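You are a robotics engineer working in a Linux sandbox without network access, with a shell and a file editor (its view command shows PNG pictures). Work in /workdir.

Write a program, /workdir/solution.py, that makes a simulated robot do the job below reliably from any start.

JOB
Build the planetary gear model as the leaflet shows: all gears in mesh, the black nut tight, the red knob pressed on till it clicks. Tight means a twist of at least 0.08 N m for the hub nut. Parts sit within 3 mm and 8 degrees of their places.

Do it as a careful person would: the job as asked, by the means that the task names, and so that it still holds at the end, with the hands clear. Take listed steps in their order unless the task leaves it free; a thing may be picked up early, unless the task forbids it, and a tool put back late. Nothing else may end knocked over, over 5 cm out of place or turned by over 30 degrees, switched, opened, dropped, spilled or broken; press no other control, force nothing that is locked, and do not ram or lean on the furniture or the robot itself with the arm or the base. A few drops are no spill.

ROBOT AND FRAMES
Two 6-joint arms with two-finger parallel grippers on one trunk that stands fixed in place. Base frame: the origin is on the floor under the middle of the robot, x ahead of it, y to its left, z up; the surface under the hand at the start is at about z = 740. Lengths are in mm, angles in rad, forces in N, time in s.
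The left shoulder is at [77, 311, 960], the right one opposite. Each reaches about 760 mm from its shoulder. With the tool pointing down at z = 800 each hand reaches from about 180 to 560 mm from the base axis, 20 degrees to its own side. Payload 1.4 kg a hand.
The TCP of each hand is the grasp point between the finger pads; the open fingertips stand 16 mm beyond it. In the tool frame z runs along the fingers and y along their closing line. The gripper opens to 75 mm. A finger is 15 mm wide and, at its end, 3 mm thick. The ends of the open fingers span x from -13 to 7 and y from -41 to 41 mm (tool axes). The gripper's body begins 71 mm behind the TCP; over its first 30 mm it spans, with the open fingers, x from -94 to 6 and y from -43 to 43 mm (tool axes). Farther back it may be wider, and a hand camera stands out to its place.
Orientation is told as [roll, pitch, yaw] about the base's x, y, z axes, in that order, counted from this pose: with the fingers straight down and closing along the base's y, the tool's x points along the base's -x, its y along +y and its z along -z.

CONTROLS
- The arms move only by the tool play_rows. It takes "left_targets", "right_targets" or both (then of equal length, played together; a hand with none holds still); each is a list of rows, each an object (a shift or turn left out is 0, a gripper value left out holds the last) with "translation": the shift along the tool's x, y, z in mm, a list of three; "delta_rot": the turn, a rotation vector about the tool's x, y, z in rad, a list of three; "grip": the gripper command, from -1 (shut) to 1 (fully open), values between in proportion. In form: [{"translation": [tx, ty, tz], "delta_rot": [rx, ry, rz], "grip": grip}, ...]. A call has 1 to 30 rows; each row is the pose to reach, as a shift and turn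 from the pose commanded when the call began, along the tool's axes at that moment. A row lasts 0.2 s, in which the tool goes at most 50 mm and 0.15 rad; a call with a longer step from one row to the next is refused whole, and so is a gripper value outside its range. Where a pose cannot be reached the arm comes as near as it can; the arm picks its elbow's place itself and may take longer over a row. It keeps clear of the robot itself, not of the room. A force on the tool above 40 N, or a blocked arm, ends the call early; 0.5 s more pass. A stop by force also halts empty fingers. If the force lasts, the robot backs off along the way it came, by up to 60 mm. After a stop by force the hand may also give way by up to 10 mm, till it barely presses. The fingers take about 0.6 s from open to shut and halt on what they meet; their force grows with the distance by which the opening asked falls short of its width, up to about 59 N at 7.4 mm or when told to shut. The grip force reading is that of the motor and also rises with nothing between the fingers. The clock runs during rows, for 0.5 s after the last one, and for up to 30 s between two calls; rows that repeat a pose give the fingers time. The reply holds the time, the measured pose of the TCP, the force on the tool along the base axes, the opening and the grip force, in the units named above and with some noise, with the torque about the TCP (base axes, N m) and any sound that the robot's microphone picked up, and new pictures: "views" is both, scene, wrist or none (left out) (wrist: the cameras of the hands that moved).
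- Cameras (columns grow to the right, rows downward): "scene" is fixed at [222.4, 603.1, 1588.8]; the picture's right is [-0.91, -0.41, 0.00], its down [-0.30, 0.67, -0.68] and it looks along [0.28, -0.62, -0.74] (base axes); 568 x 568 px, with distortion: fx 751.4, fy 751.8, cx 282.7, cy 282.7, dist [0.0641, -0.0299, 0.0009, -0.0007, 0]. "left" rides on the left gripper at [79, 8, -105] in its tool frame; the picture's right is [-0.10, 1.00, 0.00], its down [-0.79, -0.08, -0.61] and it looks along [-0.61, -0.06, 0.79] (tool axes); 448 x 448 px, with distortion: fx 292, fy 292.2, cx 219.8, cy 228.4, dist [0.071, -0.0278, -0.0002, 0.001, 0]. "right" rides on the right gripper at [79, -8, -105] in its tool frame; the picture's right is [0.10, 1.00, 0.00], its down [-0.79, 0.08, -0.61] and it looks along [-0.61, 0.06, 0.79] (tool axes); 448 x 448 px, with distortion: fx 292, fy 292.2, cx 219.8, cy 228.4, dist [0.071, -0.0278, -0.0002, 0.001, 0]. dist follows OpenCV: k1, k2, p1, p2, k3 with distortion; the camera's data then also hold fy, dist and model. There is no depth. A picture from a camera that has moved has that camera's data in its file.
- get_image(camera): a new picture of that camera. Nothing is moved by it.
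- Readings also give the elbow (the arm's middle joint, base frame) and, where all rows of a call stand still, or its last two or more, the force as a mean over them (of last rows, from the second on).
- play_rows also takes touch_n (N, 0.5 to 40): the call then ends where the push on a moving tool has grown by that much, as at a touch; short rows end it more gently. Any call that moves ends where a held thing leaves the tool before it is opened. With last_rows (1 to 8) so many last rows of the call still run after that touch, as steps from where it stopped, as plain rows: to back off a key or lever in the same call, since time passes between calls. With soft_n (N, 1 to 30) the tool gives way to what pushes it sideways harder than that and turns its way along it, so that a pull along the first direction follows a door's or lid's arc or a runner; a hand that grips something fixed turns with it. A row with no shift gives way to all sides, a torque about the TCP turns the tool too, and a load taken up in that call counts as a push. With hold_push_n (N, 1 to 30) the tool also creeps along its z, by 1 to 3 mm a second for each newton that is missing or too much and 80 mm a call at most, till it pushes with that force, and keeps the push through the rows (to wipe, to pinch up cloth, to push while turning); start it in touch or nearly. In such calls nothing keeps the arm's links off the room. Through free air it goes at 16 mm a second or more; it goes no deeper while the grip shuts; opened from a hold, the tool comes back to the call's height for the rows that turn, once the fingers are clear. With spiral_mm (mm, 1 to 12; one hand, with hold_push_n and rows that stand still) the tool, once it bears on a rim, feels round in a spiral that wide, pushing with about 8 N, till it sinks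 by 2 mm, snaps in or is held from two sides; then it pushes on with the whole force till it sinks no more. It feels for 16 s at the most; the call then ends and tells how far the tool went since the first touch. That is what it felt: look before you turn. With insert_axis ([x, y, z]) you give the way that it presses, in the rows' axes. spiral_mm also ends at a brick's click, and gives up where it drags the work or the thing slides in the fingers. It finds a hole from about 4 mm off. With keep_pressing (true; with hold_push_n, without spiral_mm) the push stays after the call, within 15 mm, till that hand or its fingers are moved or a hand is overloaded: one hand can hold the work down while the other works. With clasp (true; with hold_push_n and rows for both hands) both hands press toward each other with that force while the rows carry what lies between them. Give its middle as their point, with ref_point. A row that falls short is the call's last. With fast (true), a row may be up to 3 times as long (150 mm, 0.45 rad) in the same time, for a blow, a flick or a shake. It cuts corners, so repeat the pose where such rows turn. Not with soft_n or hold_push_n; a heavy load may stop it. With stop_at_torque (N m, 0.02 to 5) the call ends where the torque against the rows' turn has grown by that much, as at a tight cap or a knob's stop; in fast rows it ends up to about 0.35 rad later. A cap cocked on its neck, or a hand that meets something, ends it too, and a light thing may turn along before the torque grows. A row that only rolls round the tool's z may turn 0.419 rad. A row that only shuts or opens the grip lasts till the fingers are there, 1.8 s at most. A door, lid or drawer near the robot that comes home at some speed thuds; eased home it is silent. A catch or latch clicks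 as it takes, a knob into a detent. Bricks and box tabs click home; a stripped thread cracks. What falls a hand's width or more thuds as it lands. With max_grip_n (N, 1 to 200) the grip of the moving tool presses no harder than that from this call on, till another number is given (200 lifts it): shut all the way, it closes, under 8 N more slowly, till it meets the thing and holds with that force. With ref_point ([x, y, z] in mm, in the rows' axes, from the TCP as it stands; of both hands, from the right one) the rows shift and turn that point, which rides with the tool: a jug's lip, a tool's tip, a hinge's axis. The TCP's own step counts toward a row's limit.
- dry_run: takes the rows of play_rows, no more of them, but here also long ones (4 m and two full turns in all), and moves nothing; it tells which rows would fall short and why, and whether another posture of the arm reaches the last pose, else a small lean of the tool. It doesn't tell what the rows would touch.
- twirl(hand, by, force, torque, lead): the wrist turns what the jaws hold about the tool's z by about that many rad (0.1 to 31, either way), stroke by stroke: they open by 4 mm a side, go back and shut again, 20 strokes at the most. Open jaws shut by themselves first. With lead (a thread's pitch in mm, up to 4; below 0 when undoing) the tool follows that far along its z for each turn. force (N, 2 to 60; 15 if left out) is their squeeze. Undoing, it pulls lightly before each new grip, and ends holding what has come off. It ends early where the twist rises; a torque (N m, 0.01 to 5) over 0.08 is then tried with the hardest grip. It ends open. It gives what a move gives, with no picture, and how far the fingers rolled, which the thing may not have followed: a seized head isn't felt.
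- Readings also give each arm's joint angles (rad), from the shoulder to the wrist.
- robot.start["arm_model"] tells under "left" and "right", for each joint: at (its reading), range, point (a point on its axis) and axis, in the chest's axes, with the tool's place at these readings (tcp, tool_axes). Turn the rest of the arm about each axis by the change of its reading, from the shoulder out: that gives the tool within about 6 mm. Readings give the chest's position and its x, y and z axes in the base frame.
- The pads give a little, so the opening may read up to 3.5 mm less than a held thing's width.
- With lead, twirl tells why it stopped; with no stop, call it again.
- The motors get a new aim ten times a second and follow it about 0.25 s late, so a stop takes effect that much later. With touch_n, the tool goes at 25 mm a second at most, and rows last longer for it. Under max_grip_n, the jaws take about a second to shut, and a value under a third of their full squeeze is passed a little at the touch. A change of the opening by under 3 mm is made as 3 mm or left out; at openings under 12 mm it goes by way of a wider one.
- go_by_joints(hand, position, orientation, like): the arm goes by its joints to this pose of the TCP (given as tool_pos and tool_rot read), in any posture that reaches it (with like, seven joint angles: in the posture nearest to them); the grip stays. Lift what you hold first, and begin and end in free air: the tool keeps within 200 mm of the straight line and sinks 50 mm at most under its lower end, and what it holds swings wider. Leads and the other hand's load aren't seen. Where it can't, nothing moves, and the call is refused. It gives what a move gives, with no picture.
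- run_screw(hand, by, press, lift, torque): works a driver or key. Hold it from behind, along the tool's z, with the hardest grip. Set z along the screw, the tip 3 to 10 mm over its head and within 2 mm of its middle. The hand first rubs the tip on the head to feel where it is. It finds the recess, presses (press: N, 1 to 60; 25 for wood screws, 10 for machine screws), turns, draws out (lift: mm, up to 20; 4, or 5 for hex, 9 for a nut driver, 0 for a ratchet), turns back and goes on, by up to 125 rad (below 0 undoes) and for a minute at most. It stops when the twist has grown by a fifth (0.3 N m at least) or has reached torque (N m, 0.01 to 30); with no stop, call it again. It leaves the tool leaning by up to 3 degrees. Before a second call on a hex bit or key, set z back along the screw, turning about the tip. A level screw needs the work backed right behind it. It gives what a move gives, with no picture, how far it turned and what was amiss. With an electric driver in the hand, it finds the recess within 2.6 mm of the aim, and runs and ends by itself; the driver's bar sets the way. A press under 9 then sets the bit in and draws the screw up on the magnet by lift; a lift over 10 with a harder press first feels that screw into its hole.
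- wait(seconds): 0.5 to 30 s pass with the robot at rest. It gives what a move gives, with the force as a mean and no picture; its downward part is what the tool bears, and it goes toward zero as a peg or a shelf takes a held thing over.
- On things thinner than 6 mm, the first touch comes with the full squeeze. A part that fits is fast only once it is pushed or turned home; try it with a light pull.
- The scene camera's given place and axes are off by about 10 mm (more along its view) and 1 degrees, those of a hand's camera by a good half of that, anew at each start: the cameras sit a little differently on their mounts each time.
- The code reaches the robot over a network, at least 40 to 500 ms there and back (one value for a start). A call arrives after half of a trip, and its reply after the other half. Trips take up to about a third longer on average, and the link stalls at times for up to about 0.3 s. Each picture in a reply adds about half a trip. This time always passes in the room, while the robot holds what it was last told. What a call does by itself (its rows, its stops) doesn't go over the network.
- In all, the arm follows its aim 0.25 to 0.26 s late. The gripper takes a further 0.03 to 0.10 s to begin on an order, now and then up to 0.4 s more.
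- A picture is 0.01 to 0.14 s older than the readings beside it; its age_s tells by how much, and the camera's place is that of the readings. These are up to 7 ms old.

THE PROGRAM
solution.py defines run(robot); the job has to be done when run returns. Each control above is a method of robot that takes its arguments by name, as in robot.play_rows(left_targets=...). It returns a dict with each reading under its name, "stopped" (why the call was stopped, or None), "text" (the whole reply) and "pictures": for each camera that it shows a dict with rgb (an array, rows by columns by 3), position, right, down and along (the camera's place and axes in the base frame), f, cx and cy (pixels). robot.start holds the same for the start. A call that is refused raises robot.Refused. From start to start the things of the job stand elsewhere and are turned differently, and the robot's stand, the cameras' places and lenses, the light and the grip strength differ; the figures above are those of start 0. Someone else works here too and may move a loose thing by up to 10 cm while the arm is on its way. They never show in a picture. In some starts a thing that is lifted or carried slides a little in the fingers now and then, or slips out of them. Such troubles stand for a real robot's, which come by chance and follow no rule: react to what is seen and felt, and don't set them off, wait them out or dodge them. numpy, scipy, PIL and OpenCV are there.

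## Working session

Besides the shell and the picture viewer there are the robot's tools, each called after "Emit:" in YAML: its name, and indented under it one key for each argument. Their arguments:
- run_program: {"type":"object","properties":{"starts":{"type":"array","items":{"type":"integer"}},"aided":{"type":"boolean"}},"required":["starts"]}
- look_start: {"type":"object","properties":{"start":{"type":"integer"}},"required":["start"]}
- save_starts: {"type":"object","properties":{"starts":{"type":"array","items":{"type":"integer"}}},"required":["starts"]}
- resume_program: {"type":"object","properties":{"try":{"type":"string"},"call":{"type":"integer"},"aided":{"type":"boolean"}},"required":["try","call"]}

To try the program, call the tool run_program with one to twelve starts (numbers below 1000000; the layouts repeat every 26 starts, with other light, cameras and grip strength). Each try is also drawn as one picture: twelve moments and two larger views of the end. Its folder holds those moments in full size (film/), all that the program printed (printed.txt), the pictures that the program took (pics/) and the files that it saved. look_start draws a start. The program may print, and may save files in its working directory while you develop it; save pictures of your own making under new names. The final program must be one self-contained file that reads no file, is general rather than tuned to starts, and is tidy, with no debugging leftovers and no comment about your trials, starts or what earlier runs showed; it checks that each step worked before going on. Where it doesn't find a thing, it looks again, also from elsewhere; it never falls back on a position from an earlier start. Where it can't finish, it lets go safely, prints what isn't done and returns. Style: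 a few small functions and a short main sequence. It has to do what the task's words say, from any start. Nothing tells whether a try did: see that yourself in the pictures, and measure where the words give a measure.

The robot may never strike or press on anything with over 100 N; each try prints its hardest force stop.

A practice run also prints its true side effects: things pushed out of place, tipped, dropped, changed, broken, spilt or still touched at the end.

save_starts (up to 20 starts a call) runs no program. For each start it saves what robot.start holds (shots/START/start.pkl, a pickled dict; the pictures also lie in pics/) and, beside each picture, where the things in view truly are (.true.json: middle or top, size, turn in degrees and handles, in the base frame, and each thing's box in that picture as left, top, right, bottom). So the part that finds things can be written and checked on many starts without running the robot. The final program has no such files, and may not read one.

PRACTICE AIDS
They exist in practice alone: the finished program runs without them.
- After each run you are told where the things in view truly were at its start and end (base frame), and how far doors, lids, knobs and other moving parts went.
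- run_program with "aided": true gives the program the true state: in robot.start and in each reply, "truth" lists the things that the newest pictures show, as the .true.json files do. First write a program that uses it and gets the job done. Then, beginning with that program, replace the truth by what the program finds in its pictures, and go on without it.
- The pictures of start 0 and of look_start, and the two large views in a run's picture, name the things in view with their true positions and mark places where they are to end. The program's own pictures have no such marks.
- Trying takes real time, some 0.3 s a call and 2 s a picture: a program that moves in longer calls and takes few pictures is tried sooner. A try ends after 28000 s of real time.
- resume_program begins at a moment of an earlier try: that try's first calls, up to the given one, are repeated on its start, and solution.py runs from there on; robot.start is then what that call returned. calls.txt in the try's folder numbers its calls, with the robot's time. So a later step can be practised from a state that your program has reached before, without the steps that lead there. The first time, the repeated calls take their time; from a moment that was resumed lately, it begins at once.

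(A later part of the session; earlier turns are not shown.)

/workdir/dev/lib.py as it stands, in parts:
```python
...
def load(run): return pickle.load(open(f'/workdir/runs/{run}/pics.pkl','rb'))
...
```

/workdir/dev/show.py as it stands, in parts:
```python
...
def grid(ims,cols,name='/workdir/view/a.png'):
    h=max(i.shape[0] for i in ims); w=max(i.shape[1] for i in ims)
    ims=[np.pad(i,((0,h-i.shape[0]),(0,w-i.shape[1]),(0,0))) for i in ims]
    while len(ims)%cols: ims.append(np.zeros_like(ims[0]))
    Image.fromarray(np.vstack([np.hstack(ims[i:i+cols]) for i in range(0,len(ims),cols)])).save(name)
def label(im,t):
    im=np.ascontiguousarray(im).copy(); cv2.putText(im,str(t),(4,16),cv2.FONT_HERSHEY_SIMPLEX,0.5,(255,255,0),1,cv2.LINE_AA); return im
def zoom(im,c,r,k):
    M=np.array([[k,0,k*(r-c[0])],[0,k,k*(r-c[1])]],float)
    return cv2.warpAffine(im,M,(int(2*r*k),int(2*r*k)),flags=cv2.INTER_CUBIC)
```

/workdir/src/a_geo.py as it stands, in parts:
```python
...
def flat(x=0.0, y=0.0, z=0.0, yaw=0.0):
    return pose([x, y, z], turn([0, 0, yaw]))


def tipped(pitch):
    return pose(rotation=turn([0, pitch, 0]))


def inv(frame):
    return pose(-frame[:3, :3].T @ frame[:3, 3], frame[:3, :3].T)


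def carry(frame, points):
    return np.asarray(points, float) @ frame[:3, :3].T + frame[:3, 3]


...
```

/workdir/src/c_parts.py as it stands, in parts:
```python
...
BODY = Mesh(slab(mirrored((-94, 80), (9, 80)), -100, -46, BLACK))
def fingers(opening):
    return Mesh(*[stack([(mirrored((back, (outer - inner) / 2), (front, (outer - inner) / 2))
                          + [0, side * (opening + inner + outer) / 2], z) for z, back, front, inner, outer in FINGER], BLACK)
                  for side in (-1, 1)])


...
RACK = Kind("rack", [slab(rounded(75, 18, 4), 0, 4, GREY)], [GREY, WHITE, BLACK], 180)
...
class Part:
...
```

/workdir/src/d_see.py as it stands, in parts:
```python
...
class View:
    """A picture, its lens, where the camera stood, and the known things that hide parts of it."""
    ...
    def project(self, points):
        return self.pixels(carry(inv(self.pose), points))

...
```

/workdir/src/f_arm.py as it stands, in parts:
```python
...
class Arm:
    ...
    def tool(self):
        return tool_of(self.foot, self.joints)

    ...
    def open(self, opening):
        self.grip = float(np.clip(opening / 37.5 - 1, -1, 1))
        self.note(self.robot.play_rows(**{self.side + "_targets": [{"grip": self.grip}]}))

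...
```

```bash
cd /workdir; cat src/f_arm.py src/g_bench.py src/x_dev.py src/z_probe.py
```

```text
# ---------------------------------------------------------------- one arm

FRICTION = np.array([8.5, 26, 18, 15, 15, 14]) / 1000  # rad by which a joint trails its command
BACKLASH = np.array([3.1, 1.7, 0.5, 0.4, 1.7, 1.9]) / 1000  # rad by which it trails its own reading
STIFFNESS = np.array([80, 80, 80, 10, 10, 10]) * 1000.0  # N mm per rad


class Mishap(Exception):
    """A step went wrong in a way that calls for a fresh look."""


class Arm:
    """Moves one hand by its joints, and knows where it truly is from the readings and what its camera taught it."""

    def __init__(self, robot, side):
        self.robot, self.side, self.sign = robot, side, 1 if side == "left" else -1
        self.foot = np.array(robot.start["chest position"]) + [60, 300 * self.sign, 0]
        self.offsets, self.trim = np.zeros(6), np.zeros((2, 6))
        self.grip, self.weight, self.load, self.hold, self.parked = 1.0, 0.0, None, None, False
        self.note(robot.start)
        self.aim, self.unsure = self.read, True
        self.told_mount = self.mount = inv(self.read) @ View(robot.start["pictures"][side]).pose

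    def note(self, reply):
        self.reply, self.opening = reply, reply[self.side + "_opening"]
        rotation = Rotation.from_euler("xyz", reply[self.side + "_tool_rot"]).as_matrix()
        self.read = pose(reply[self.side + "_tool_pos"], rotation) @ DOWN

    @property
    def joints(self):
        read, aim = joints_of(self.foot, np.array([self.read, self.aim]))[0]
        return read + self.offsets + sag(read) + BACKLASH * np.tanh(4 * (read - aim) / FRICTION)

    @property
    def tool(self):
        return tool_of(self.foot, self.joints)

    def solve(self, frame):
        """The joints for a tool frame; beyond the arm's reach, the tool leans outward till it gets there."""
        x, y = unit(frame[:2, 3] - self.foot[:2])
        options = [joints_of(self.foot, nudged(frame, [0, 0, 0, y * lean, -x * lean, 0])) for lean in np.arange(0, 0.8, 0.04)]
        return next((joints for joints, room in options if room > 0), np.clip(options[0][0], LOW_LIMITS, HIGH_LIMITS))

    def look(self):
        view = View(self.robot.get_image(camera=self.side)["pictures"][self.side])
        self.read = view.pose @ inv(self.told_mount)
        view.arm, view.joints, view.opening = self, self.joints - self.offsets, self.opening
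        self.place(view)
        keep(view)  # dev
        return view

    def place(self, view):
        view.tool = tool_of(self.foot, view.joints + self.offsets)
        view.pose, view.blockers = view.tool @ self.mount, [(fingers(view.opening), view.tool), (BODY, view.tool)]

    def steps(self, start, end):
        """Tool frames from start to end, both joints, each within a row's limits of the one before."""
        step = gap(tool_of(self.foot, start), tool_of(self.foot, end))
        if length(step[:3]) < 48 and length(step[3:]) < 0.145:
            return [tool_of(self.foot, end)]
        return self.steps(start, (start + end) / 2) + self.steps((start + end) / 2, end)

    def play(self, rows, **options):
        """Commands these joints, a row each, and raises Mishap if the robot ends the move early."""
        if self.unsure:
            angles = Rotation.from_matrix((self.read @ DOWN)[:3, :3]).as_euler("xyz")
            self.aim, self.unsure = self.read, False
            self.note(self.robot.go_by_joints(hand=self.side, position=list(self.aim[:3, 3]), orientation=list(angles)))
        rows = [row - self.offsets - sag(row) + (self.weight and self.weight * levers(row) / STIFFNESS) for row in rows]
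        rows = [joints_of(self.foot, self.aim)[0], *np.clip(rows, LOW_LIMITS - 0.03, HIGH_LIMITS + 0.06)]
        frames, self.parked = [frame for pair in zip(rows, rows[1:]) for frame in self.steps(*pair)], False
        for first in range(0, len(frames), 30):
            steps = [inv(self.aim) @ frame for frame in frames[first:first + 30]]
            targets = [{"translation": list(step[:3, 3]), "delta_rot": list(turn_of(step)), "grip": self.grip} for step in steps]
            self.note(self.robot.play_rows(**{self.side + "_targets": targets}, **options))
            self.aim = self.aim @ steps[-1]
            remark(self.reply)  # dev
            if self.reply["stopped"] or "out of reach" in self.reply["text"]:
                self.aim, self.unsure = self.read, True
                raise Mishap(self.reply["stopped"] or "out of reach")

    def open(self, opening):
        self.grip = float(np.clip(opening / 37.5 - 1, -1, 1))
        self.note(self.robot.play_rows(**{self.side + "_targets": [{"grip": self.grip}]}))

    def glide(self, goal, pace=12.0):
        """Moves in a straight line, pace mm a row, with each joint's command ahead by its friction."""
        start, last, lead, rows = self.tool, self.joints, np.zeros(6), []
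        step = gap(start, goal)
        count = int(max(length(step[:3]) / pace, length(step[3:]) / 0.08)) + 2
        for share in np.arange(1, count + 1) / count:
            joints = self.solve(nudged(start, step * share))
            lead, last = np.clip(lead + 4 * (joints - last), -FRICTION, FRICTION), joints
            rows.append(joints + lead)
        self.play(rows + rows[-1:])

    def stroke(self, goal, rise):
        """Backs up and comes down on the goal with every joint sliding its own fixed way, so that friction
        repeats itself. Gives the joints wanted, and the trim for that way."""
        wanted, top = self.solve(goal), self.solve(raised(goal, rise))
        way = np.array([1, 1, 1 if wanted[2] > top[2] else -1, -1, -1, 1])
        trim = self.trim[int(way[2] > 0)]
        top = wanted - way * np.maximum(way * (wanted - top), [0.008, 0.02, 0.015, 0.02, 0.014, 0.014])
        shares = np.minimum(np.linspace(0, 1, 9)[:, None] * [1.6, 1, 1, 1, 1.6, 1.6], 1)
        self.play([top - way * FRICTION] * 2 + list(top + (wanted - top) * shares[[*range(9), 8]] + way * FRICTION + trim))
        return wanted, trim

    def land(self, goal, within=1.0, rise=14, tries=4):
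        for _ in range(tries):
            wanted, trim = self.stroke(goal, rise)
            trim[:] = np.clip(trim + 0.8 * (wanted - self.joints), -0.03, 0.03)
            miss = gap(self.tool, goal)
            log("   land", miss[:3], np.degrees(miss[3:]), (self.joints - wanted) * 1000, trim * 1000)  # dev
            if length(miss[:3] * [1, 1, 0.7]) < within:
                break

    def points(self):
        """Points of the hand and its load, in the tool's frame."""
        return np.r_[hand_points(self.opening), carry(self.hold, self.load.kind.points)] if self.load else hand_points(self.opening)

    def travel(self, goal, parts, above=22):
        """Goes to the goal by the joints, as high as the parts on the way require."""
        relief, points = Relief([part for part in parts if part is not self.load], 20), self.points()
        start, end = self.joints, self.solve(goal)
        ends = gap(self.tool, goal)
        count = int(max(length(ends[:3]) / 36, np.abs(end - start).max() / 0.1, length(ends[3:]) / 0.11)) + 3
        frames = [tool_of(self.foot, joints) for joints in np.linspace(start, end, count)]
        needs = np.maximum([above - relief.headroom(carry(frame, points)) for frame in frames], 0)
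        needs = ndimage.maximum_filter1d(needs, 3)
        lifts = np.minimum(np.maximum.accumulate(needs), np.maximum.accumulate(needs[::-1])[::-1])
        rows = [self.solve(raised(frame, lift)) for frame, lift in zip(frames, lifts)]
        if lifts[0] > 3:
            self.glide(raised(self.tool, lifts[0]))
        self.play([row + FRICTION * np.sign(end - start) for row in rows[1:]] + rows[-1:])
        if lifts[-1] > 3:
            self.glide(goal)


# ---------------------------------------------------------------- finding things

LYING = [3, 3, 1.2, 0.008, 0.008, 0.15]  # the doubt about a part that lies on the table
COUNTS = {BASE: 1, RACK: 1, PLANET: 3, SUN: 1, RING: 1, KEEPER: 1, CRANK: 1, NUT: 1, KNOB: 1}
WIDE = (6, 4, 2, 1, 0.7)


def fit_part(views, kind, frame, doubt, others=(), widths=WIDE):
    """Fits a part from the guess and from each of its twins; gives the best frame and support."""
    tries = [fit(views, kind.mesh, spun(kind, frame, yaw), doubt, others, widths[:-1]) for yaw in kind.twins]
    return fit(views, kind.mesh, max(tries, key=lambda found: found[1])[0], doubt, others, widths[-2:])


def viewpoints(arm, point, distance, parts, yaws=(0, -0.5, 0.5, -1, 1, -1.4, 1.4), pitches=(0, 0.2, 0.4, 0.6, 0.8)):
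    """Free tool frames from which the point shows in the middle of the picture's open half, plainest first."""
    heading, frames = np.arctan2(*(point - arm.foot)[1::-1]), []
    relief, points = Relief([part for part in parts if part is not arm.load], 15), arm.points()
    for yaw, pitch in sorted(((yaw, pitch) for yaw in yaws for pitch in pitches), key=lambda pair: abs(pair[0]) + 1.5 * abs(pair[1])):
        frame = pose(point) @ flat(yaw=heading + yaw) @ tipped(-pitch) @ DOWN @ pose(np.array([0.33, 0, -0.94]) * distance - arm.mount[:3, 3])
        if joints_of(arm.foot, frame)[1] > 0.03 and frame[0, 3] > 200 and relief.headroom(carry(frame, points)) > 20:
            frames.append(frame)
    return frames


def calibrate(arms, sightings, base, mount_doubt):
    """Finds the joints' offsets, the cameras' mounts and the base's place under which all sightings of the base agree.
    A sighting is (view, the base's frame in the camera's). Gives the base's frame and the misfit in mm."""
    def unpack(values):
        mounts = [nudged(arm.mount, part[6:] * mount_doubt) for arm, part in zip(arms, np.split(values[3:], 2))]
        offsets = [part[:6] * [0.015, 0.01, 0.01, 0.03, 0.03, 0.04] for part in np.split(values[3:], 2)]
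        return flat(*base[:2, 3] + 30 * values[:2], TABLE, yaw_of(base) + 0.2 * values[2]), offsets, mounts

    def misfit(values):
        frame, offsets, mounts = unpack(values)
        gaps = [gap(frame, tool_of(view.arm.foot, view.joints + offsets[arms.index(view.arm)]) @ mounts[arms.index(view.arm)] @ seen)
                for view, seen in sightings]
        return np.r_[np.ravel(gaps * np.array([1.5, 1.5, 1.5, 300, 300, 300])), values]

    result = least_squares(misfit, np.zeros(27), loss="soft_l1")
    frame, offsets, mounts = unpack(result.x)
    for arm, offset, mount in zip(arms, offsets, mounts):
        arm.offsets, arm.mount = offset, mount
    return frame, np.sqrt(np.mean(result.fun[:-27] ** 2)) / 1.5


def find_fingers(arm, views):
    """Corrects the camera's mount by where the open fingers show in its pictures."""
    views = [copy(view) for view in views]
    for view in views:
        view.pose, view.blockers = arm.mount, [(BODY, flat(z=21))]
    frame, support = fit(views, fingers(views[0].opening), np.eye(4), [3, 3, 3, 0.002, 0.002, 0.002], widths=WIDE)
    log("fingers", frame[:3, 3], support)  # dev
    if support > 0.3:
        arm.mount = inv(frame) @ arm.mount


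class Bench:
    """The two arms and what is known of the things on the table."""

    def __init__(self, robot):
        self.robot, self.arms = robot, [Arm(robot, "right"), Arm(robot, "left")]
        self.parts, self.built, self.base, self.table = [], [], None, None
        TRUTH["bench"] = self  # dev

    def go(self, arm, goal):
        for other in self.arms:
            if other is not arm:
                self.park(other)
        arm.travel(goal, self.parts, 22 if self.parts else 120)

    def park(self, arm):
        if not arm.parked:
            arm.travel(flat(*arm.foot[:2], 0, arm.sign * 0.6) @ flat(270, 0, 940) @ DOWN, self.parts)
            arm.parked = True

    def overview(self):
        views = []
        for arm in self.arms:
            arm.open(75)
            for swing, reach, pitch in [(-0.25, 290, 0), (-0.25, 430, 0.4), (0.25, 430, 0.4), (0.7, 430, 0.4), (0.85, 300, 0), (0.3, 290, 0)]:
                self.go(arm, flat(*arm.foot[:2], 0, -arm.sign * swing) @ flat(reach, 0, 950) @ tipped(-pitch) @ DOWN)
                views.append(arm.look())
        return views

    def spot(self, views, kind, count=1):
        """The likeliest places of a kind in the views, as (score, frame, view), no two alike."""
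        found = []
        for view in views:
            rest, axis = raised(kind.rest, TABLE), view.pose[:3, :3] @ [0, -0.35, 1]
            centre = view.pose[:3, 3] + axis * (TABLE - view.pose[2, 3]) / axis[2]
            for score, frame in search(view, kind, rest, centre, 340, 2.5, count=count + 1):
                middle = carry(frame, kind.middle)
                if score > 0.35 and 220 < middle[0] < 860:
                    found.append((*search(view, kind, rest, middle, 30 + np.abs(kind.points).max(), 1.5)[0], view))
        best = []
        for item in sorted(found, key=lambda item: -item[0]):
            if all(length(item[1][:2, 3] - other[1][:2, 3]) > 35 for other in best):
                best.append(item)
        log("spot", kind.name, [("%.2f" % s, carry(f, kind.middle)[:2].round(), v.number) for s, f, v in best[:count + 2]])  # dev
        return best

    def learn_arms(self, guess):
        """Looks at the base from many postures and calibrates both arms on it."""
        sightings, self.base = [], Part(BASE, guess)
        self.parts = [self.base]
        for arm in self.arms:
            frames = viewpoints(arm, self.base.centre - [0, 0, 12], 240, self.parts, pitches=(-0.3, 0, 0.25, 0.5, 0.7))
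            joints, chosen = joints_of(arm.foot, np.array(frames))[0], [0]
            while len(chosen) < min(7, len(frames)):
                chosen.append(length((joints[:, None] - joints[chosen]) * [1, 1, 1, 1, 1, 0.5]).min(1).argmax())
            for index in sorted(chosen, key=lambda index: joints[index, 5] + joints[index, 4]):
                self.go(arm, frames[index])
                arm.play([arm.solve(frames[index])] * 2)
                view = arm.look()
                frame = search(view, BASE, flat(z=TABLE), self.base.centre, 190, 2)[0][1]
                frame, support = fit_part([view], BASE, frame, [15, 15, 15, 0.08, 0.08, 0.1], widths=(8,) + WIDE)
                log("sight", view.number, frame[:3, 3], np.degrees(turn_of(frame)), "%.2f" % support)  # dev
                if support > 0.4:
                    sightings.append((view, inv(view.pose) @ frame))
                    self.base.frame = flat(*frame[:2, 3], TABLE, yaw_of(frame))
        calibrate(self.arms, sightings, self.base.frame, [4, 4, 5, 0.01, 0.01, 0.01])
        for arm in self.arms:
            find_fingers(arm, [view for view, _ in sightings if view.arm is arm])
        self.base.frame, misfit = calibrate(self.arms, sightings, self.base.frame, [0.5, 0.5, 0.5, 0.003, 0.003, 0.003])
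        log("calibrated %.2f" % misfit, [(a.offsets * 1000, gap(a.told_mount, a.mount) * [1, 1, 1, 1e3, 1e3, 1e3]) for a in self.arms], truly(self.base))  # dev
        return misfit


import pickle, time  # dev
PICS, TRUTH, T0 = [], {}, time.time()  # dev
np.set_printoptions(precision=1, suppress=True, linewidth=220)  # dev
def log(*things): print('%4d %4d' % (TRUTH.get('time', 0), time.time() - T0), *things, flush=True)  # dev
def remark(reply):  # dev
    TRUTH['time'] = reply['time']  # dev
    lines = [l for l in reply['text'].split('\n') if l and not l.startswith(('time', 'left_', 'right_', 'chest', 'left joints', 'right joints'))]  # dev
    if lines: log('   robot:', lines)  # dev
def keep(view):  # dev
    arm = view.arm; n = len(PICS); PICS.append(n)  # dev
    data = {k: getattr(view, k) for k in 'rgb focal centre dist pose tool joints opening'.split()}  # dev
    data.update(side=arm.side, offsets=arm.offsets.copy(), mount=arm.mount, time=TRUTH.get('time'), truth=TRUTH.get('truth'), load=arm.load and (arm.load.kind.name, arm.hold))  # dev
    data['parts'] = [(p.kind.name, p.frame) for p in TRUTH['bench'].parts] if 'bench' in TRUTH else []  # dev
    pickle.dump(data, open('v%03d.pkl' % n, 'wb')); view.number = n  # dev
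class Spy:  # dev
    def __init__(self, robot): self.robot = robot; TRUTH['truth'] = robot.start.get('truth')  # dev
    def __getattr__(self, name):  # dev
        thing = getattr(self.robot, name)  # dev
        if name != 'get_image': return thing  # dev
        def call(**kw):  # dev
            reply = thing(**kw); TRUTH['truth'] = reply.get('truth'); return reply  # dev
        return call  # dev
def truly(part):  # dev
    near = [t for t in TRUTH.get('truth') or [] if part.kind.name in t['name'] and not (part.kind is CRANK and 'knob' in t['name'])]  # dev
    if not near: return ''  # dev
    t = min(near, key=lambda t: length(part.centre - t['centre']))  # dev
    return 'TRUE-me %s foot %s tilt %s yaw %s' % (t['centre'] - part.centre, t['foot_top_z'], t['tilt'], t['yaw'])  # dev
def run(robot):
    b=Bench(Spy(robot))
    views=b.overview()
    b.learn_arms(b.spot(views,BASE)[0][1])
    for v in views:
        v.arm.place(v); v.__dict__.pop('open_colours',None)
    for kind,n in COUNTS.items():
        if kind is not BASE:
            for s,f,v in b.spot(views,kind,n)[:n]:
                p=Part(kind,f); b.parts.append(p)
    pickle.dump([(a.offsets,a.mount) for a in b.arms],open('cal.pkl','wb'))
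    rack=[p for p in b.parts if p.kind is RACK][0]; a=b.arms[1]
    for d in(-52,0,52):
        P=carry(rack.frame,[d,0,15])
        for f in viewpoints(a,P,165,b.parts)[:5:4]:
            b.go(a,f); a.look()
    for a in b.arms:
        for r,y,p in ((430,0,0),(350,0.5,0),(470,-.6,0),(620,0,.7)):
            g=flat(*a.foot[:2],0,-a.sign*.5)@flat(r,0,850,y)@tipped(-p)@DOWN
            b.go(a,raised(g,20)); log('goal',r,y,p,gap(a.tool,raised(g,20))[:3]); a.land(g,0.01,tries=4); a.stroke(raised(g,-6),20); log('  real',gap(a.tool,raised(g,-6))[:3])
            a.glide(raised(g,-26)); log('  down',gap(a.tool,raised(g,-26))[:3]); a.glide(g); log('  up',gap(a.tool,g)[:3])
```

```bash
cd /workdir; cat runs/013_start2/printed.txt | cut -c1-260
```

```text
  34   33 spot base [('0.91', array([ 353., -195.]), 5), ('0.52', array([765.,  65.]), 8), ('0.42', array([ 816., -226.]), 1)]
  43   41 sight 12 [ 359.5 -194.9  744. ] [ -1.6  -2.  113.7] 0.52
  47   45 sight 13 [ 360.8 -191.3  741.7] [  0.8   0.2 112.4] 0.40
  52   49 sight 14 [ 353.3 -195.7  746.4] [ -0.    1.6 112.4] 0.66
  58   55 sight 15 [ 353.5 -193.1  743.6] [  4.4   1.5 113.5] 0.40
  63   59 sight 16 [ 349.8 -195.9  745.7] [  0.3   0.5 112.4] 0.61
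  67   63 sight 17 [ 344.6 -198.8  742.2] [  2.8   0.  112.9] 0.56
  71   67 sight 18 [ 342.5 -202.   742.3] [  3.3   1.4 113.3] 0.56
  84   76 sight 19 [ 340.7 -190.6  730.1] [  6.    0.9 117.3] 0.56
  87   79 sight 20 [ 340.4 -188.4  730.3] [  5.5   0.5 117.3] 0.61
  92   84 sight 21 [ 347.2 -203.4  723.7] [  8.3   1.4 116.2] 0.36
  95   87 sight 22 [ 347.7 -194.9  726.7] [  4.3   2.1 117.6] 0.66
  99   90 sight 23 [ 355.2 -202.4  724. ] [  8.1   1.2 116.5] 0.40
 103   94 sight 24 [ 357.1 -197.6  725.8] [  3.    2.7 117.2] 0.56
 107   97 sight 25 [ 362.8 -194.2  729.9] [  1.8   2.2 117.5] 0.51
 107   98 fingers [-1.3 -0.4 -3.1] 0.6168797605784625
 107   98 fingers [ 0.9 -1.5  1.7] 0.56373109929511
 107   99 calibrated 1.78 [(array([ -9.1,  -2. ,   1.7, -12.4,  10.9,  49.8]), array([-0.7, -3.4,  5. ,  9.3,  5.1, -0.4])), (array([-18.4,   3.8,   6.3, -48.3,  20.2, -56.1]), array([  0.7,   2.7, -11.8, -11.9,  -3.4,   0.4]))] TRUE-me [-1.8  3.3 -1. ] foot [
 107  101 spot rack [('0.88', array([467., 112.]), 3), ('0.54', array([ 415., -180.]), 9), ('0.54', array([ 383., -251.]), 0)]
 107  101 spot planet [('0.85', array([676., -56.]), 3), ('0.80', array([385.,  19.]), 5), ('0.80', array([540.,  57.]), 10)]
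 107  101 spot sun [('0.81', array([458., -25.]), 9)]
 107  101 spot ring [('0.77', array([ 623., -189.]), 2)]
 107  102 spot keeper [('0.70', array([650., 128.]), 8)]
 107  104 spot crank [('0.81', array([ 491., -115.]), 2)]
 107  104 spot nut [('0.87', array([ 632., -388.]), 1), ('0.55', array([562., 544.]), 7)]
 107  105 spot knob [('0.77', array([ 501., -279.]), 1)]
 143  133 goal 430 0 0 [ 2.7 -3.1 -1.2]
 146  135    land [-0.3  1.3  0.5] [0.  0.1 0.2] [-2.6 -2.7  6.7 -5.1 -1.2 -0.7] [ 2.   2.2 -5.4  4.1  0.9  0.5]
 149  138    land [0.1 0.7 2.3] [ 0.2 -0.3 -0.1] [-0.7  7.2 -2.7  1.3 -0.9  2.5] [ 2.6 -3.6 -3.2  3.   1.6 -1.4]
 152  140    land [ 0.5 -0.4  1. ] [-0.2 -0.   0.2] [-0.1 -1.9  7.2 -6.7  2.8 -4.1] [ 2.7 -2.1 -8.9  8.4 -0.6  1.9]
 155  142    land [ 1.1  1.  -0.4] [ 0.2 -0.3 -0.3] [ 0.  -0.3  0.1  6.  -0.9  5.8] [ 2.7 -1.8 -9.   3.6  0.1 -2.8]
 158  144   real [-1.9 -1.  -1.6]
 160  145   down [0.4 0.1 1.9]
 161  146   up [1.3 1.1 6.1]
 163  148 goal 350 0.5 0 [0.4 1.5 3.8]
 166  150    land [-1.7 -0.5  0.3] [-0.3  0.3  0.1] [-2.1  0.9 -1.5 -5.8  1.6 -0.1] [ 4.4 -2.5 -7.9  8.2 -1.2 -2.7]
 169  152    land [-0.5 -0.4 -0.7] [-0.1 -0.2  0.1] [-1.4  3.2 -8.1  6.8  3.5  0.2] [ 5.5 -5.  -1.4  2.8 -3.9 -2.8]
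 172  154    land [ 0.6 -0.7 -0.2] [ 0.1 -0.   0.1] [ 2.9  0.4 -1.3  1.9 -1.5 -4.1] [ 3.1 -5.4 -0.4  1.3 -2.7  0.5]
 175  155    land [1.1 0.5 1. ] [ 0.2 -0.1 -0.2] [ 1.7  0.5  4.4 -1.2 -2.7  1. ] [ 1.7 -5.7 -3.9  2.2 -0.5 -0.4]
 178  158   real [-1.4 -0.5 -0.5]
 180  159   down [1.5 1.  2.6]
 181  160   up [2.1 2.  1.3]
 185  162 goal 470 -0.6 0 [ 0.5 -1.6 -2.7]
 188  165    land [-0.   1.2  5. ] [ 0.3 -0.3  0. ] [-1.5  8.3  4.6 -6.2 -2.   1.2] [  3.  -12.4  -7.6   7.1   1.1  -1.3]
 191  167    land [-0.2  0.  -3.3] [-0.2  0.5  0.1] [ -0.1 -17.2  18.6 -10.8  -1.1  -2.1] [  3.    1.3 -22.5  15.7   1.9   0.4]
 194  169    land [ 0.5  0.8 -4. ] [-0.2 -0.   0.1] [-2.4 -9.5  2.5  5.5  4.   0.2] [  5.    8.9 -24.5  11.3  -1.3   0.2]
 197  171    land [-0.4 -0.8  2. ] [ 0.  -0.1 -0.3] [  1.2  10.1 -11.6   2.9   0.4   3.5] [  4.    0.8 -15.2   9.   -1.6  -2.6]
 201  173   real [-0.2  0.3  1.4]
 202  175   down [0.4 0.8 2.3]
 204  175   up [-1.9 -0.1 -2. ]
 206  177 goal 620 0 0.7 [ 4.   4.9 12.2]
 209  179    land [-2.8 -1.6 -8.2] [-0.2  0.5  0.3] [  1.2   4.2 -36.5  23.7  -4.9  -4. ] [  3.   -2.6  14.  -10.    2.3   0.6]
 213  182    land [-0.5 -1.9 -0.6] [-0.1 -0.1  0.1] [  2.2   8.1 -17.8  10.   -0.8  -3.7] [  1.2  -9.1  28.3 -17.9   2.9   3.6]
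 216  184    land [2.1 0.2 8.2] [ 0.5 -0.3 -0.6] [  1.7   4.9  19.4 -15.9   1.9  11. ] [ -0.1 -13.   12.8  -5.2   1.4  -5.2]
 219  186    land [2.4 0.2 6.9] [ 0.1 -0.5 -0.1] [  1.    1.7  20.6 -14.2   2.1  -0.8] [ -0.9 -14.3  -3.7   6.2  -0.3  -4.6]
 223  189   real [2.3 0.4 2.5]
Traceback (most recent call last):
  File "solution.py", line 803, in run
    a.glide(raised(g,-26)); log('  down',gap(a.tool,raised(g,-26))[:3]); a.glide(g); log('  up',gap(a.tool,g)[:3])
    ~~~~~~~^^^^^^^^^^^^^^^
  File "solution.py", line 584, in glide
    self.play(rows + rows[-1:])
    ~~~~~~~~~^^^^^^^^^^^^^^^^^^
  File "solution.py", line 564, in play
    self.note(self.robot.play_rows(**{self.side + "_targets": targets}, **options))
              ~~~~~~~~~~~~~~~~~~~~^^^^^^^^^^^^^^^^^^^^^^^^^^^^^^^^^^^^^^^^^^^^^^^^
Refused: row 1 steps farther than a row can; nothing moved
```

```bash
cd /workdir; cat runs/013_start3/printed.txt | cut -c1-260 | head -90; ls runs/013_start3
```

```text
  37   36 spot base [('0.87', array([322.,  50.]), 10), ('0.51', array([815., -91.]), 2), ('0.42', array([799.,   1.]), 9)]
  48   44 sight 12 [392.6  52.3 732.2] [  2.1  -6.4 159.9] 0.46
  51   47 sight 13 [394.6  53.6 734.7] [  0.9  -4.1 159.6] 0.55
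  57   52 sight 14 [388.3  52.  736.7] [  4.2  -4.4 160.9] 0.53
  61   56 sight 15 [387.9  49.2 735.3] [  2.1  -3.4 159.5] 0.50
  65   60 sight 16 [385.8  46.8 735.6] [  1.3  -2.1 159.4] 0.56
  71   65 sight 17 [392.   38.5 736.5] [  1.   -0.6 159.6] 0.65
  75   68 sight 18 [390.8  43.  737. ] [  3.2  -0.5 160.5] 0.60
  88   78 sight 19 [395.7  51.3 735.2] [ -3.2  -2.9 162.1] 0.34
  91   81 sight 20 [404.3  61.8 745.9] [  0.6  -0.9 160. ] 0.64
  97   86 sight 21 [390.   57.3 750.2] [  1.5  -1.1 160. ] 0.62
 101   90 sight 22 [387.6  58.  745.4] [  1.1  -2.6 160.1] 0.60
 105   94 sight 23 [385.7  59.4 742.2] [  6.3  -6.3 161.6] 0.38
 110   99 sight 24 [388.4  42.5 748.4] [  2.6  -2.3 159.9] 0.56
 114  102 sight 25 [387.   46.  740.8] [  2.2  -5.1 160.6] 0.54
 114  103 fingers [-0.6  0.  -1.9] 0.5911658104295365
 114  103 fingers [-1.   0.2 -0.2] 0.5530824179830905
 114  104 calibrated 0.55 [(array([-10.4,   2.3,   1.1,  18.9, -23.6,  83.8]), array([-1.7, -2.8, -3.6, -1.1, -4.2,  2.1])), (array([-17.6,  -2.7,   0.2, -23.7,  -7.2,  77.4]), array([-11.4,   1.6,  10.6,  -7.2,   0.1,  -0. ]))] TRUE-me [ 1.   9.8 -1. ] foot [
 114  105 spot rack [('0.87', array([464., 249.]), 6), ('0.51', array([350.,  90.]), 10), ('0.51', array([384.,  25.]), 5)]
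 114  105 spot planet [('0.84', array([620., -49.]), 3), ('0.82', array([568., 351.]), 6), ('0.78', array([639., 399.]), 7)]
 114  105 spot sun [('0.82', array([624., 112.]), 8)]
 114  105 spot ring [('0.75', array([ 610., -189.]), 2)]
 114  106 spot keeper [('0.65', array([570., 227.]), 8)]
 114  108 spot crank [('0.83', array([533.,  14.]), 8)]
 114  108 spot nut [('0.91', array([ 396., -119.]), 9), ('0.37', array([682., 674.]), 7)]
 114  109 spot knob [('0.87', array([ 363., -232.]), 5), ('0.29', array([850.,  -5.]), 8)]
 146  135 goal 430 0 0 [ 1.9 -3.3 -1.8]
 149  137    land [ 0.3  1.2 -0.2] [ 0.1 -0.1  0.1] [-1.7 -1.2  1.9  1.8 -1.  -0.8] [ 1.4  0.9 -1.5 -1.4  0.8  0.7]
 153  140    land [-0.  -0.  -0.2] [-0.1  0.   0.3] [-0.9 -2.3  3.  -2.5  1.6 -3.6] [ 2.2  2.8 -3.9  0.5 -0.5  3.5]
 156  142    land [ 0.3 -0.1  0.2] [-0.2 -0.1  0.1] [-1.  -0.7  2.  -1.2  3.8 -1.5] [ 3.   3.3 -5.5  1.5 -3.6  4.8]
 159  144    land [-0.8  0.6 -0.5] [ 0.1 -0.  -0.2] [-1.2  2.8 -6.8  4.7 -1.   4.7] [ 4.   1.1 -0.  -2.2 -2.8  1. ]
 162  146   real [0.2 0.5 0.2]
 164  147   down [1.5 1.3 0.5]
 165  148   up [0.6 1.2 4.4]
 168  150 goal 350 0.5 0 [2.1 2.5 2.4]
 171  152    land [1.3 0.7 1.3] [ 0.2 -0.2  0.2] [ 0.3  0.4  5.5 -2.2 -0.8 -2.9] [ 3.7  0.8 -4.4 -0.5 -2.1  3.4]
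 174  154    land [-0.4 -0.3  0.8] [ 0.1 -0.3 -0. ] [-0.3  7.  -6.9  4.5  1.2  0.6] [ 4.  -4.8  1.1 -4.1 -3.1  2.9]
 177  156    land [0.4 0.7 0.1] [-0.   0.1 -0.1] [-0.5 -3.7  6.  -3.8 -0.8  1.8] [ 4.4 -1.8 -3.7 -1.  -2.4  1.4]
 180  158    land [0.2 0.2 0.5] [-0.1  0.   0.1] [-0.8 -0.8  3.2 -3.3  1.  -0.9] [ 5.  -1.2 -6.3  1.6 -3.3  2.1]
 183  160   real [-0.  -0.3 -0.5]
 184  161   down [1.6 1.6 2. ]
 186  162   up [1.5 0.9 2.4]
 189  165 goal 470 -0.6 0 [ 0.2 -3.1 -3.7]
 192  167    land [ 2.8  1.4 11.2] [ 0.7 -1.  -0.1] [  1.4  14.8  18.6 -12.5  -4.   -0.1] [  3.9 -13.  -21.2  11.6  -0.    2.1]
 196  169    land [-1.4 -0.8 -6.3] [-0.3  0.6 -0. ] [ 0.4 -9.2 -9.   6.  -0.5 -0. ] [  3.6  -5.6 -14.    6.8   0.3   2.1]
 199  172    land [2.2 1.8 1. ] [ 0.4 -0.3 -0. ] [-0.1 -7.2 18.8 -3.5 -3.5  0.4] [  3.7   0.1 -29.    9.6   3.1   1.8]
 202  174    land [0.4 0.1 0.7] [ 0.  -0.2 -0. ] [-0.1  1.9 -0.4  1.   1.   0.4] [  3.8  -1.4 -28.7   8.8   2.3   1.5]
 205  176   real [-2.4 -1.6 -3.3]
 207  177   down [ 7.3  3.4 12.2]
 209  178   up [-1.1 -0.9 -5. ]
 212  181 goal 620 0 0.7 [ 2.7  6.3 13.5]
 215  183    land [-2.5 -1.5 -3.9] [-0.2  0.3 -0.1] [  0.    8.7 -29.5  15.    1.    1.5] [ 3.7 -8.4 -5.1 -3.2  1.5  0.3]
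 218  185    land [-0.4 -0.3  3.3] [-0.2 -0.   0. ] [ -0.6   3.7   6.6 -11.9   2.4  -2.1] [  4.2 -11.3 -10.4   6.3  -0.5   2. ]
 221  187    land [0.5 1.2 1.6] [ 0.4 -0.3  0.3] [ 0.4  5.1 -7.1 10.2 -6.4 -1.2] [  3.9 -15.4  -4.8  -1.8   4.7   3. ]
 224  189    land [ 0.3 -0.2  2.5] [ 0.1 -0.2  0.1] [ 0.7  5.5 -2.2  0.4 -1.3 -1.2] [  3.3 -19.8  -3.   -2.1   5.7   3.9]
 228  191   real [0.7 0.9 1.7]
 229  192   down [ 2.2 -0.2 -7.7]
 231  193   up [ 0.8  3.  29.7]
 235  196    robot: ["right hand out of reach, approached as far as the arm can: row 14 (row 14: the arm can't take that pose from this posture; short by 4.0 mm and 0.035 rad)"]
Traceback (most recent call last):
  File "solution.py", line 802, in run
    b.go(a,raised(g,20)); log('goal',r,y,p,gap(a.tool,raised(g,20))[:3]); a.land(g,0.01,tries=4); a.stroke(raised(g,-6),20); log('  real',gap(a.tool,raised(g,-6))[:3])
    ~~~~^^^^^^^^^^^^^^^^
  File "solution.py", line 695, in go
    self.park(other)
    ~~~~~~~~~^^^^^^^
  File "solution.py", line 700, in park
    arm.travel(flat(*arm.foot[:2], 0, arm.sign * 0.6) @ flat(270, 0, 940) @ DOWN, self.parts)
    ~~~~~~~~~~^^^^^^^^^^^^^^^^^^^^^^^^^^^^^^^^^^^^^^^^^^^^^^^^^^^^^^^^^^^^^^^^^^^^^^^^^^^^^^^
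  File "solution.py", line 623, in travel
    self.play([row + FRICTION * np.sign(end - start) for row in rows[1:]] + rows[-1:])
    ~~~~~~~~~^^^^^^^^^^^^^^^^^^^^^^^^^^^^^^^^^^^^^^^^^^^^^^^^^^^^^^^^^^^^^^^^^^^^^^^^^
  File "solution.py", line 569, in play
    raise Mishap(self.reply["stopped"] or "out of reach")
<run_path>.Mishap: out of reach
cal.pkl
calls.txt
film
film.png
pics
printed.txt
solution.py
v000.pkl
v001.pkl
v002.pkl
v003.pkl
v004.pkl
v005.pkl
v006.pkl
v007.pkl
v008.pkl
v009.pkl
v010.pkl
v011.pkl
v012.pkl
v013.pkl
v014.pkl
v015.pkl
v016.pkl
v017.pkl
v018.pkl
v019.pkl
v020.pkl
v021.pkl
v022.pkl
v023.pkl
v024.pkl
v025.pkl
v026.pkl
v027.pkl
v028.pkl
v029.pkl
v030.pkl
v031.pkl
```

```bash
cd /workdir; cat dev/lib.py dev/show.py; python - <<'E'
import sys; sys.path.insert(0,'dev')
from lib import *
aim=flat(300,10,900,.3)@tipped(.2)
for i in range(60):
    f=flat(300+i,10,900,.3+i*.01)@tipped(.2)
    aim=aim@(inv(aim)@f)
    if i%10==9 or i>45: print(i,np.abs(aim-f).max())
E
python - <<'E'
import pickle,json
d=pickle.load(open('/workdir/runs/013_start2/v026.pkl','rb'))
for t in d['truth']: print(t)
E
```

```text
import os,sys,glob,pickle,time
os.environ['OMP_NUM_THREADS']='1'; os.environ['OPENBLAS_NUM_THREADS']='1'
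exec(compile(''.join(open(f).read() for f in sorted(glob.glob('/workdir/src/[a-x]_*.py'))),'src','exec'))
from show import *
cv2.setNumThreads(1)
np.set_printoptions(precision=2,suppress=True,linewidth=200)
def load(run): return pickle.load(open(f'/workdir/runs/{run}/pics.pkl','rb'))
def overlay(view,items,others=(),size=400,r=None,bright=1.0):
    at=np.concatenate([Edges(view,m,f,others,spacing=1.2).at for m,f in items])
    if not len(at): at=np.array([[0,0],[447,447.]])
    c=(at.max(0)+at.min(0))/2; r=r or (at.max(0)-at.min(0)).max()/2+6; k=size/2/r
    im=cv2.warpAffine((255*(view.rgb/255.)**bright).astype(np.uint8),np.array([[k,0,k*(r-c[0])],[0,k,k*(r-c[1])]]),(size,size),flags=cv2.INTER_CUBIC)
    for u,v in (at-c+r)*k: cv2.circle(im,(int(u*16),int(v*16)),11,(0,255,255),-1,cv2.LINE_AA,4)
    return im
PAL=np.uint8([(200,160,95),(128,128,128),(255,255,255),(0,0,0),(255,110,0),(255,255,0),(0,60,255),(0,200,0),(255,0,0),(0,255,255)])
from kin import rmat
def toolread(o,side): return pose(o[side+'_tool_pos'],rmat(o[side+'_tool_rot']))
def refine(fn,P,free,groups,its=(2,1.5,1,1,0.7,0.7),ps=1.0,smooth=None):
    """groups: dict(views,frame,sig); fn(P,view)->Mesh"""
    P=dict(P); P0=dict(P); n=len(free); N=n+6*len(groups); F0=[g['frame'] for g in groups]
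    for width in its:
        data=[]; cache={}
        for i,g in enumerate(groups):
            for v in g['views']:
                key=round(getattr(v,'opening',0),1)
                if key not in cache: cache[key]=fn(P,v),[fn(dict(P,**{k:P[k]+1e-3}),v) for k in free]
                mesh,dm=cache[key]; f=g['frame']
                e=Edges(v,mesh,f,spacing=1.5)
                if not len(e.at): continue
                off,st=e.seen(np.ceil(3*width)); Jm=np.zeros((len(off),N)); Jm[:,n+6*i:n+6*i+6]=e.slopes(f)
                for j,m in enumerate(dm):
                    x=m.ends[e.index]; Jm[:,j]=((v.project(carry(f,x[:,0]*(1-e.share)+x[:,1]*e.share))-e.at)*e.across).sum(1)/1e-3
                data.append((Jm,off,st))
        Jm,off,st=[np.concatenate(x) for x in zip(*data)]
        prior=np.diag(1/np.r_[np.full(n,ps),np.concatenate([g['sig'] for g in groups])]**2); step=np.zeros(N)
        back=np.r_[[P0[k]-P[k] for k in free],np.concatenate([gap(g['frame'],g.get('prior',f)) for g,f in zip(groups,F0)])]
        for _ in range(8):
            pull=st*np.exp(-0.5*((off-(Jm@step)[:,None])/width)**2); w=pull.sum(1)/(pull.sum(1)+.3); t=(pull*off).sum(1)/(pull.sum(1)+1e-9)
            step=np.linalg.solve(Jm.T*w@Jm/width**2+prior,Jm.T*w@t/width**2+prior@back)
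        for j,k in enumerate(free): P[k]+=step[j]
        for i,g in enumerate(groups): g['frame']=nudged(g['frame'],step[n+6*i:n+6*i+6])
    print(' '.join('%s=%.2f'%(k,P[k]) for k in free),'w %.2f rms %.2f'%(w.mean(),np.sqrt((w*(t-Jm@step)**2).sum()/w.sum())))
    return P
def rays_of(v,px):
    K=np.array([[v.focal[0],0,v.centre[0]],[0,v.focal[1],v.centre[1]],[0,0,1]])
    return np.c_[cv2.undistortPoints(np.array(px,float).reshape(-1,1,2),K,np.array(v.dist,float)).reshape(-1,2),np.ones(len(px))]
import pickle,sys,numpy as np,cv2
from PIL import Image
def grid(ims,cols,name='/workdir/view/a.png'):
    h=max(i.shape[0] for i in ims); w=max(i.shape[1] for i in ims)
    ims=[np.pad(i,((0,h-i.shape[0]),(0,w-i.shape[1]),(0,0))) for i in ims]
    while len(ims)%cols: ims.append(np.zeros_like(ims[0]))
    Image.fromarray(np.vstack([np.hstack(ims[i:i+cols]) for i in range(0,len(ims),cols)])).save(name)
def label(im,t):
    im=np.ascontiguousarray(im).copy(); cv2.putText(im,str(t),(4,16),cv2.FONT_HERSHEY_SIMPLEX,0.5,(255,255,0),1,cv2.LINE_AA); return im
def zoom(im,c,r,k):
    M=np.array([[k,0,k*(r-c[0])],[0,k,k*(r-c[1])]],float)
    return cv2.warpAffine(im,M,(int(2*r*k),int(2*r*k)),flags=cv2.INTER_CUBIC)
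9 8.448797217397441e-14
19 8.523992622855303e-11
29 8.515130300867924e-08
39 8.413391459327624e-05
46 0.010364888578906162
47 0.020493790041755222
48 0.040258519596797826
49 0.07808179204157994
50 0.14770804999665144
51 0.2663391647175209
52 0.439620560364678
53 0.6258903183359052
54 0.7816141204758651
55 1.264013660872081
56 1.8333045812649402
57 6.401244758685426
58 70.94975816102568
59 223973.0727881693
{'name': 'gear base', 'centre': [355.0, -198.0, 772.0], 'size': [150.0, 150.0, 64.0], 'yaw': 115.0, 'tilt': 0, 'foot_top_z': [740.0, 804.0]}
{'name': 'ball bearing', 'centre': [460.0, 162.0, 755.0], 'size': [21.0, 21.0, 7.0], 'yaw': -90.0, 'tilt': 0, 'foot_top_z': [752.0, 759.0]}
{'name': 'planet gear', 'centre': [382.0, 20.0, 748.0], 'size': [40.0, 40.0, 16.0], 'yaw': 52.0, 'tilt': 0, 'foot_top_z': [740.0, 755.0]}
{'name': 'ball bearing', 'centre': [460.0, 126.0, 752.0], 'size': [21.0, 21.0, 7.0], 'yaw': -92.0, 'tilt': 21, 'foot_top_z': [745.0, 759.0]}
{'name': 'planet gear', 'centre': [670.0, -52.0, 748.0], 'size': [40.0, 40.0, 16.0], 'yaw': -171.0, 'tilt': 0, 'foot_top_z': [740.0, 755.0]}
{'name': 'ball bearing', 'centre': [467.0, 79.0, 748.0], 'size': [21.0, 21.0, 7.0], 'yaw': -84.0, 'tilt': 0, 'foot_top_z': [745.0, 752.0]}
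{'name': 'planet gear', 'centre': [533.0, 59.0, 748.0], 'size': [40.0, 40.0, 16.0], 'yaw': 7.0, 'tilt': 0, 'foot_top_z': [740.0, 755.0]}
{'name': 'sun gear', 'centre': [455.0, -27.0, 758.0], 'size': [41.0, 41.0, 37.0], 'yaw': 113.0, 'tilt': 0, 'foot_top_z': [740.0, 777.0]}
{'name': 'ring gear', 'centre': [619.0, -185.0, 747.0], 'size': [129.0, 129.0, 15.0], 'yaw': -19.0, 'tilt': 0, 'foot_top_z': [740.0, 755.0]}
{'name': 'three-armed keeper', 'centre': [636.0, 127.0, 744.0], 'size': [116.0, 100.0, 9.0], 'yaw': 83.0, 'tilt': 0, 'foot_top_z': [740.0, 749.0]}
{'name': 'crank arm', 'centre': [488.0, -113.0, 750.0], 'size': [73.0, 23.0, 20.0], 'yaw': 100.0, 'tilt': 0, 'foot_top_z': [740.0, 760.0]}
{'name': 'hub nut', 'centre': [631.0, -384.0, 747.0], 'size': [27.0, 28.0, 15.0], 'yaw': 114.0, 'tilt': 0, 'foot_top_z': [740.0, 755.0]}
{'name': 'crank knob', 'centre': [499.0, -275.0, 749.0], 'size': [18.0, 19.0, 26.0], 'yaw': 172.0, 'tilt': 90, 'foot_top_z': [740.0, 758.0]}
{'name': 'leaflet', 'centre': [820.0, -88.0, 873.0], 'size': [420.0, 193.0, 265.0], 'yaw': -91.0, 'tilt': 0, 'foot_top_z': [740.0, 1005.0]}
```

```bash
cd /workdir; cat >> dev/lib.py <<'E'
class FakeArm: pass
def vload(run,n):
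    d=pickle.load(open(f'/workdir/runs/{run}/v%03d.pkl'%n,'rb'))
    v=View(dict(rgb=d['rgb'],f=d['focal'][0],fy=d['focal'][1],cx=d['centre'][0],cy=d['centre'][1],dist=d['dist'],position=d['pose'][:3,3],right=d['pose'][:3,0],down=d['pose'][:3,1],along=d['pose'][:3,2]))
    v.d=d; v.tool=d['tool']; v.opening=d['opening']; v.number=n; v.joints=d['joints']
    v.blockers=[(fingers(v.opening),v.tool),(BODY,v.tool)]
    K={k.name:k for k in globals().values() if isinstance(k,Kind)}
    v.parts=[Part(K[k],f) for k,f in d['parts'] if k in K]; v.load=d['load'] and Part(K[d['load'][0]],v.tool@d['load'][1])
    return v
E
python - <<'E'
import sys; sys.path.insert(0,'dev')
from lib import *
ims=[]
for run in '013_start2','013_start3':
  for n in range(26,32):
    v=vload(run,n)
    rack=[p for p in v.parts if p.kind is RACK][0]
    c=v.project(carry(rack.frame,[[-52,0,0],[0,0,0],[52,0,0]][(n-26)//2])+[0,0,10])
    ims.append(label(zoom(v.rgb,c,90,2),n))
grid(ims,4)
E
```

```text
(no output)
```

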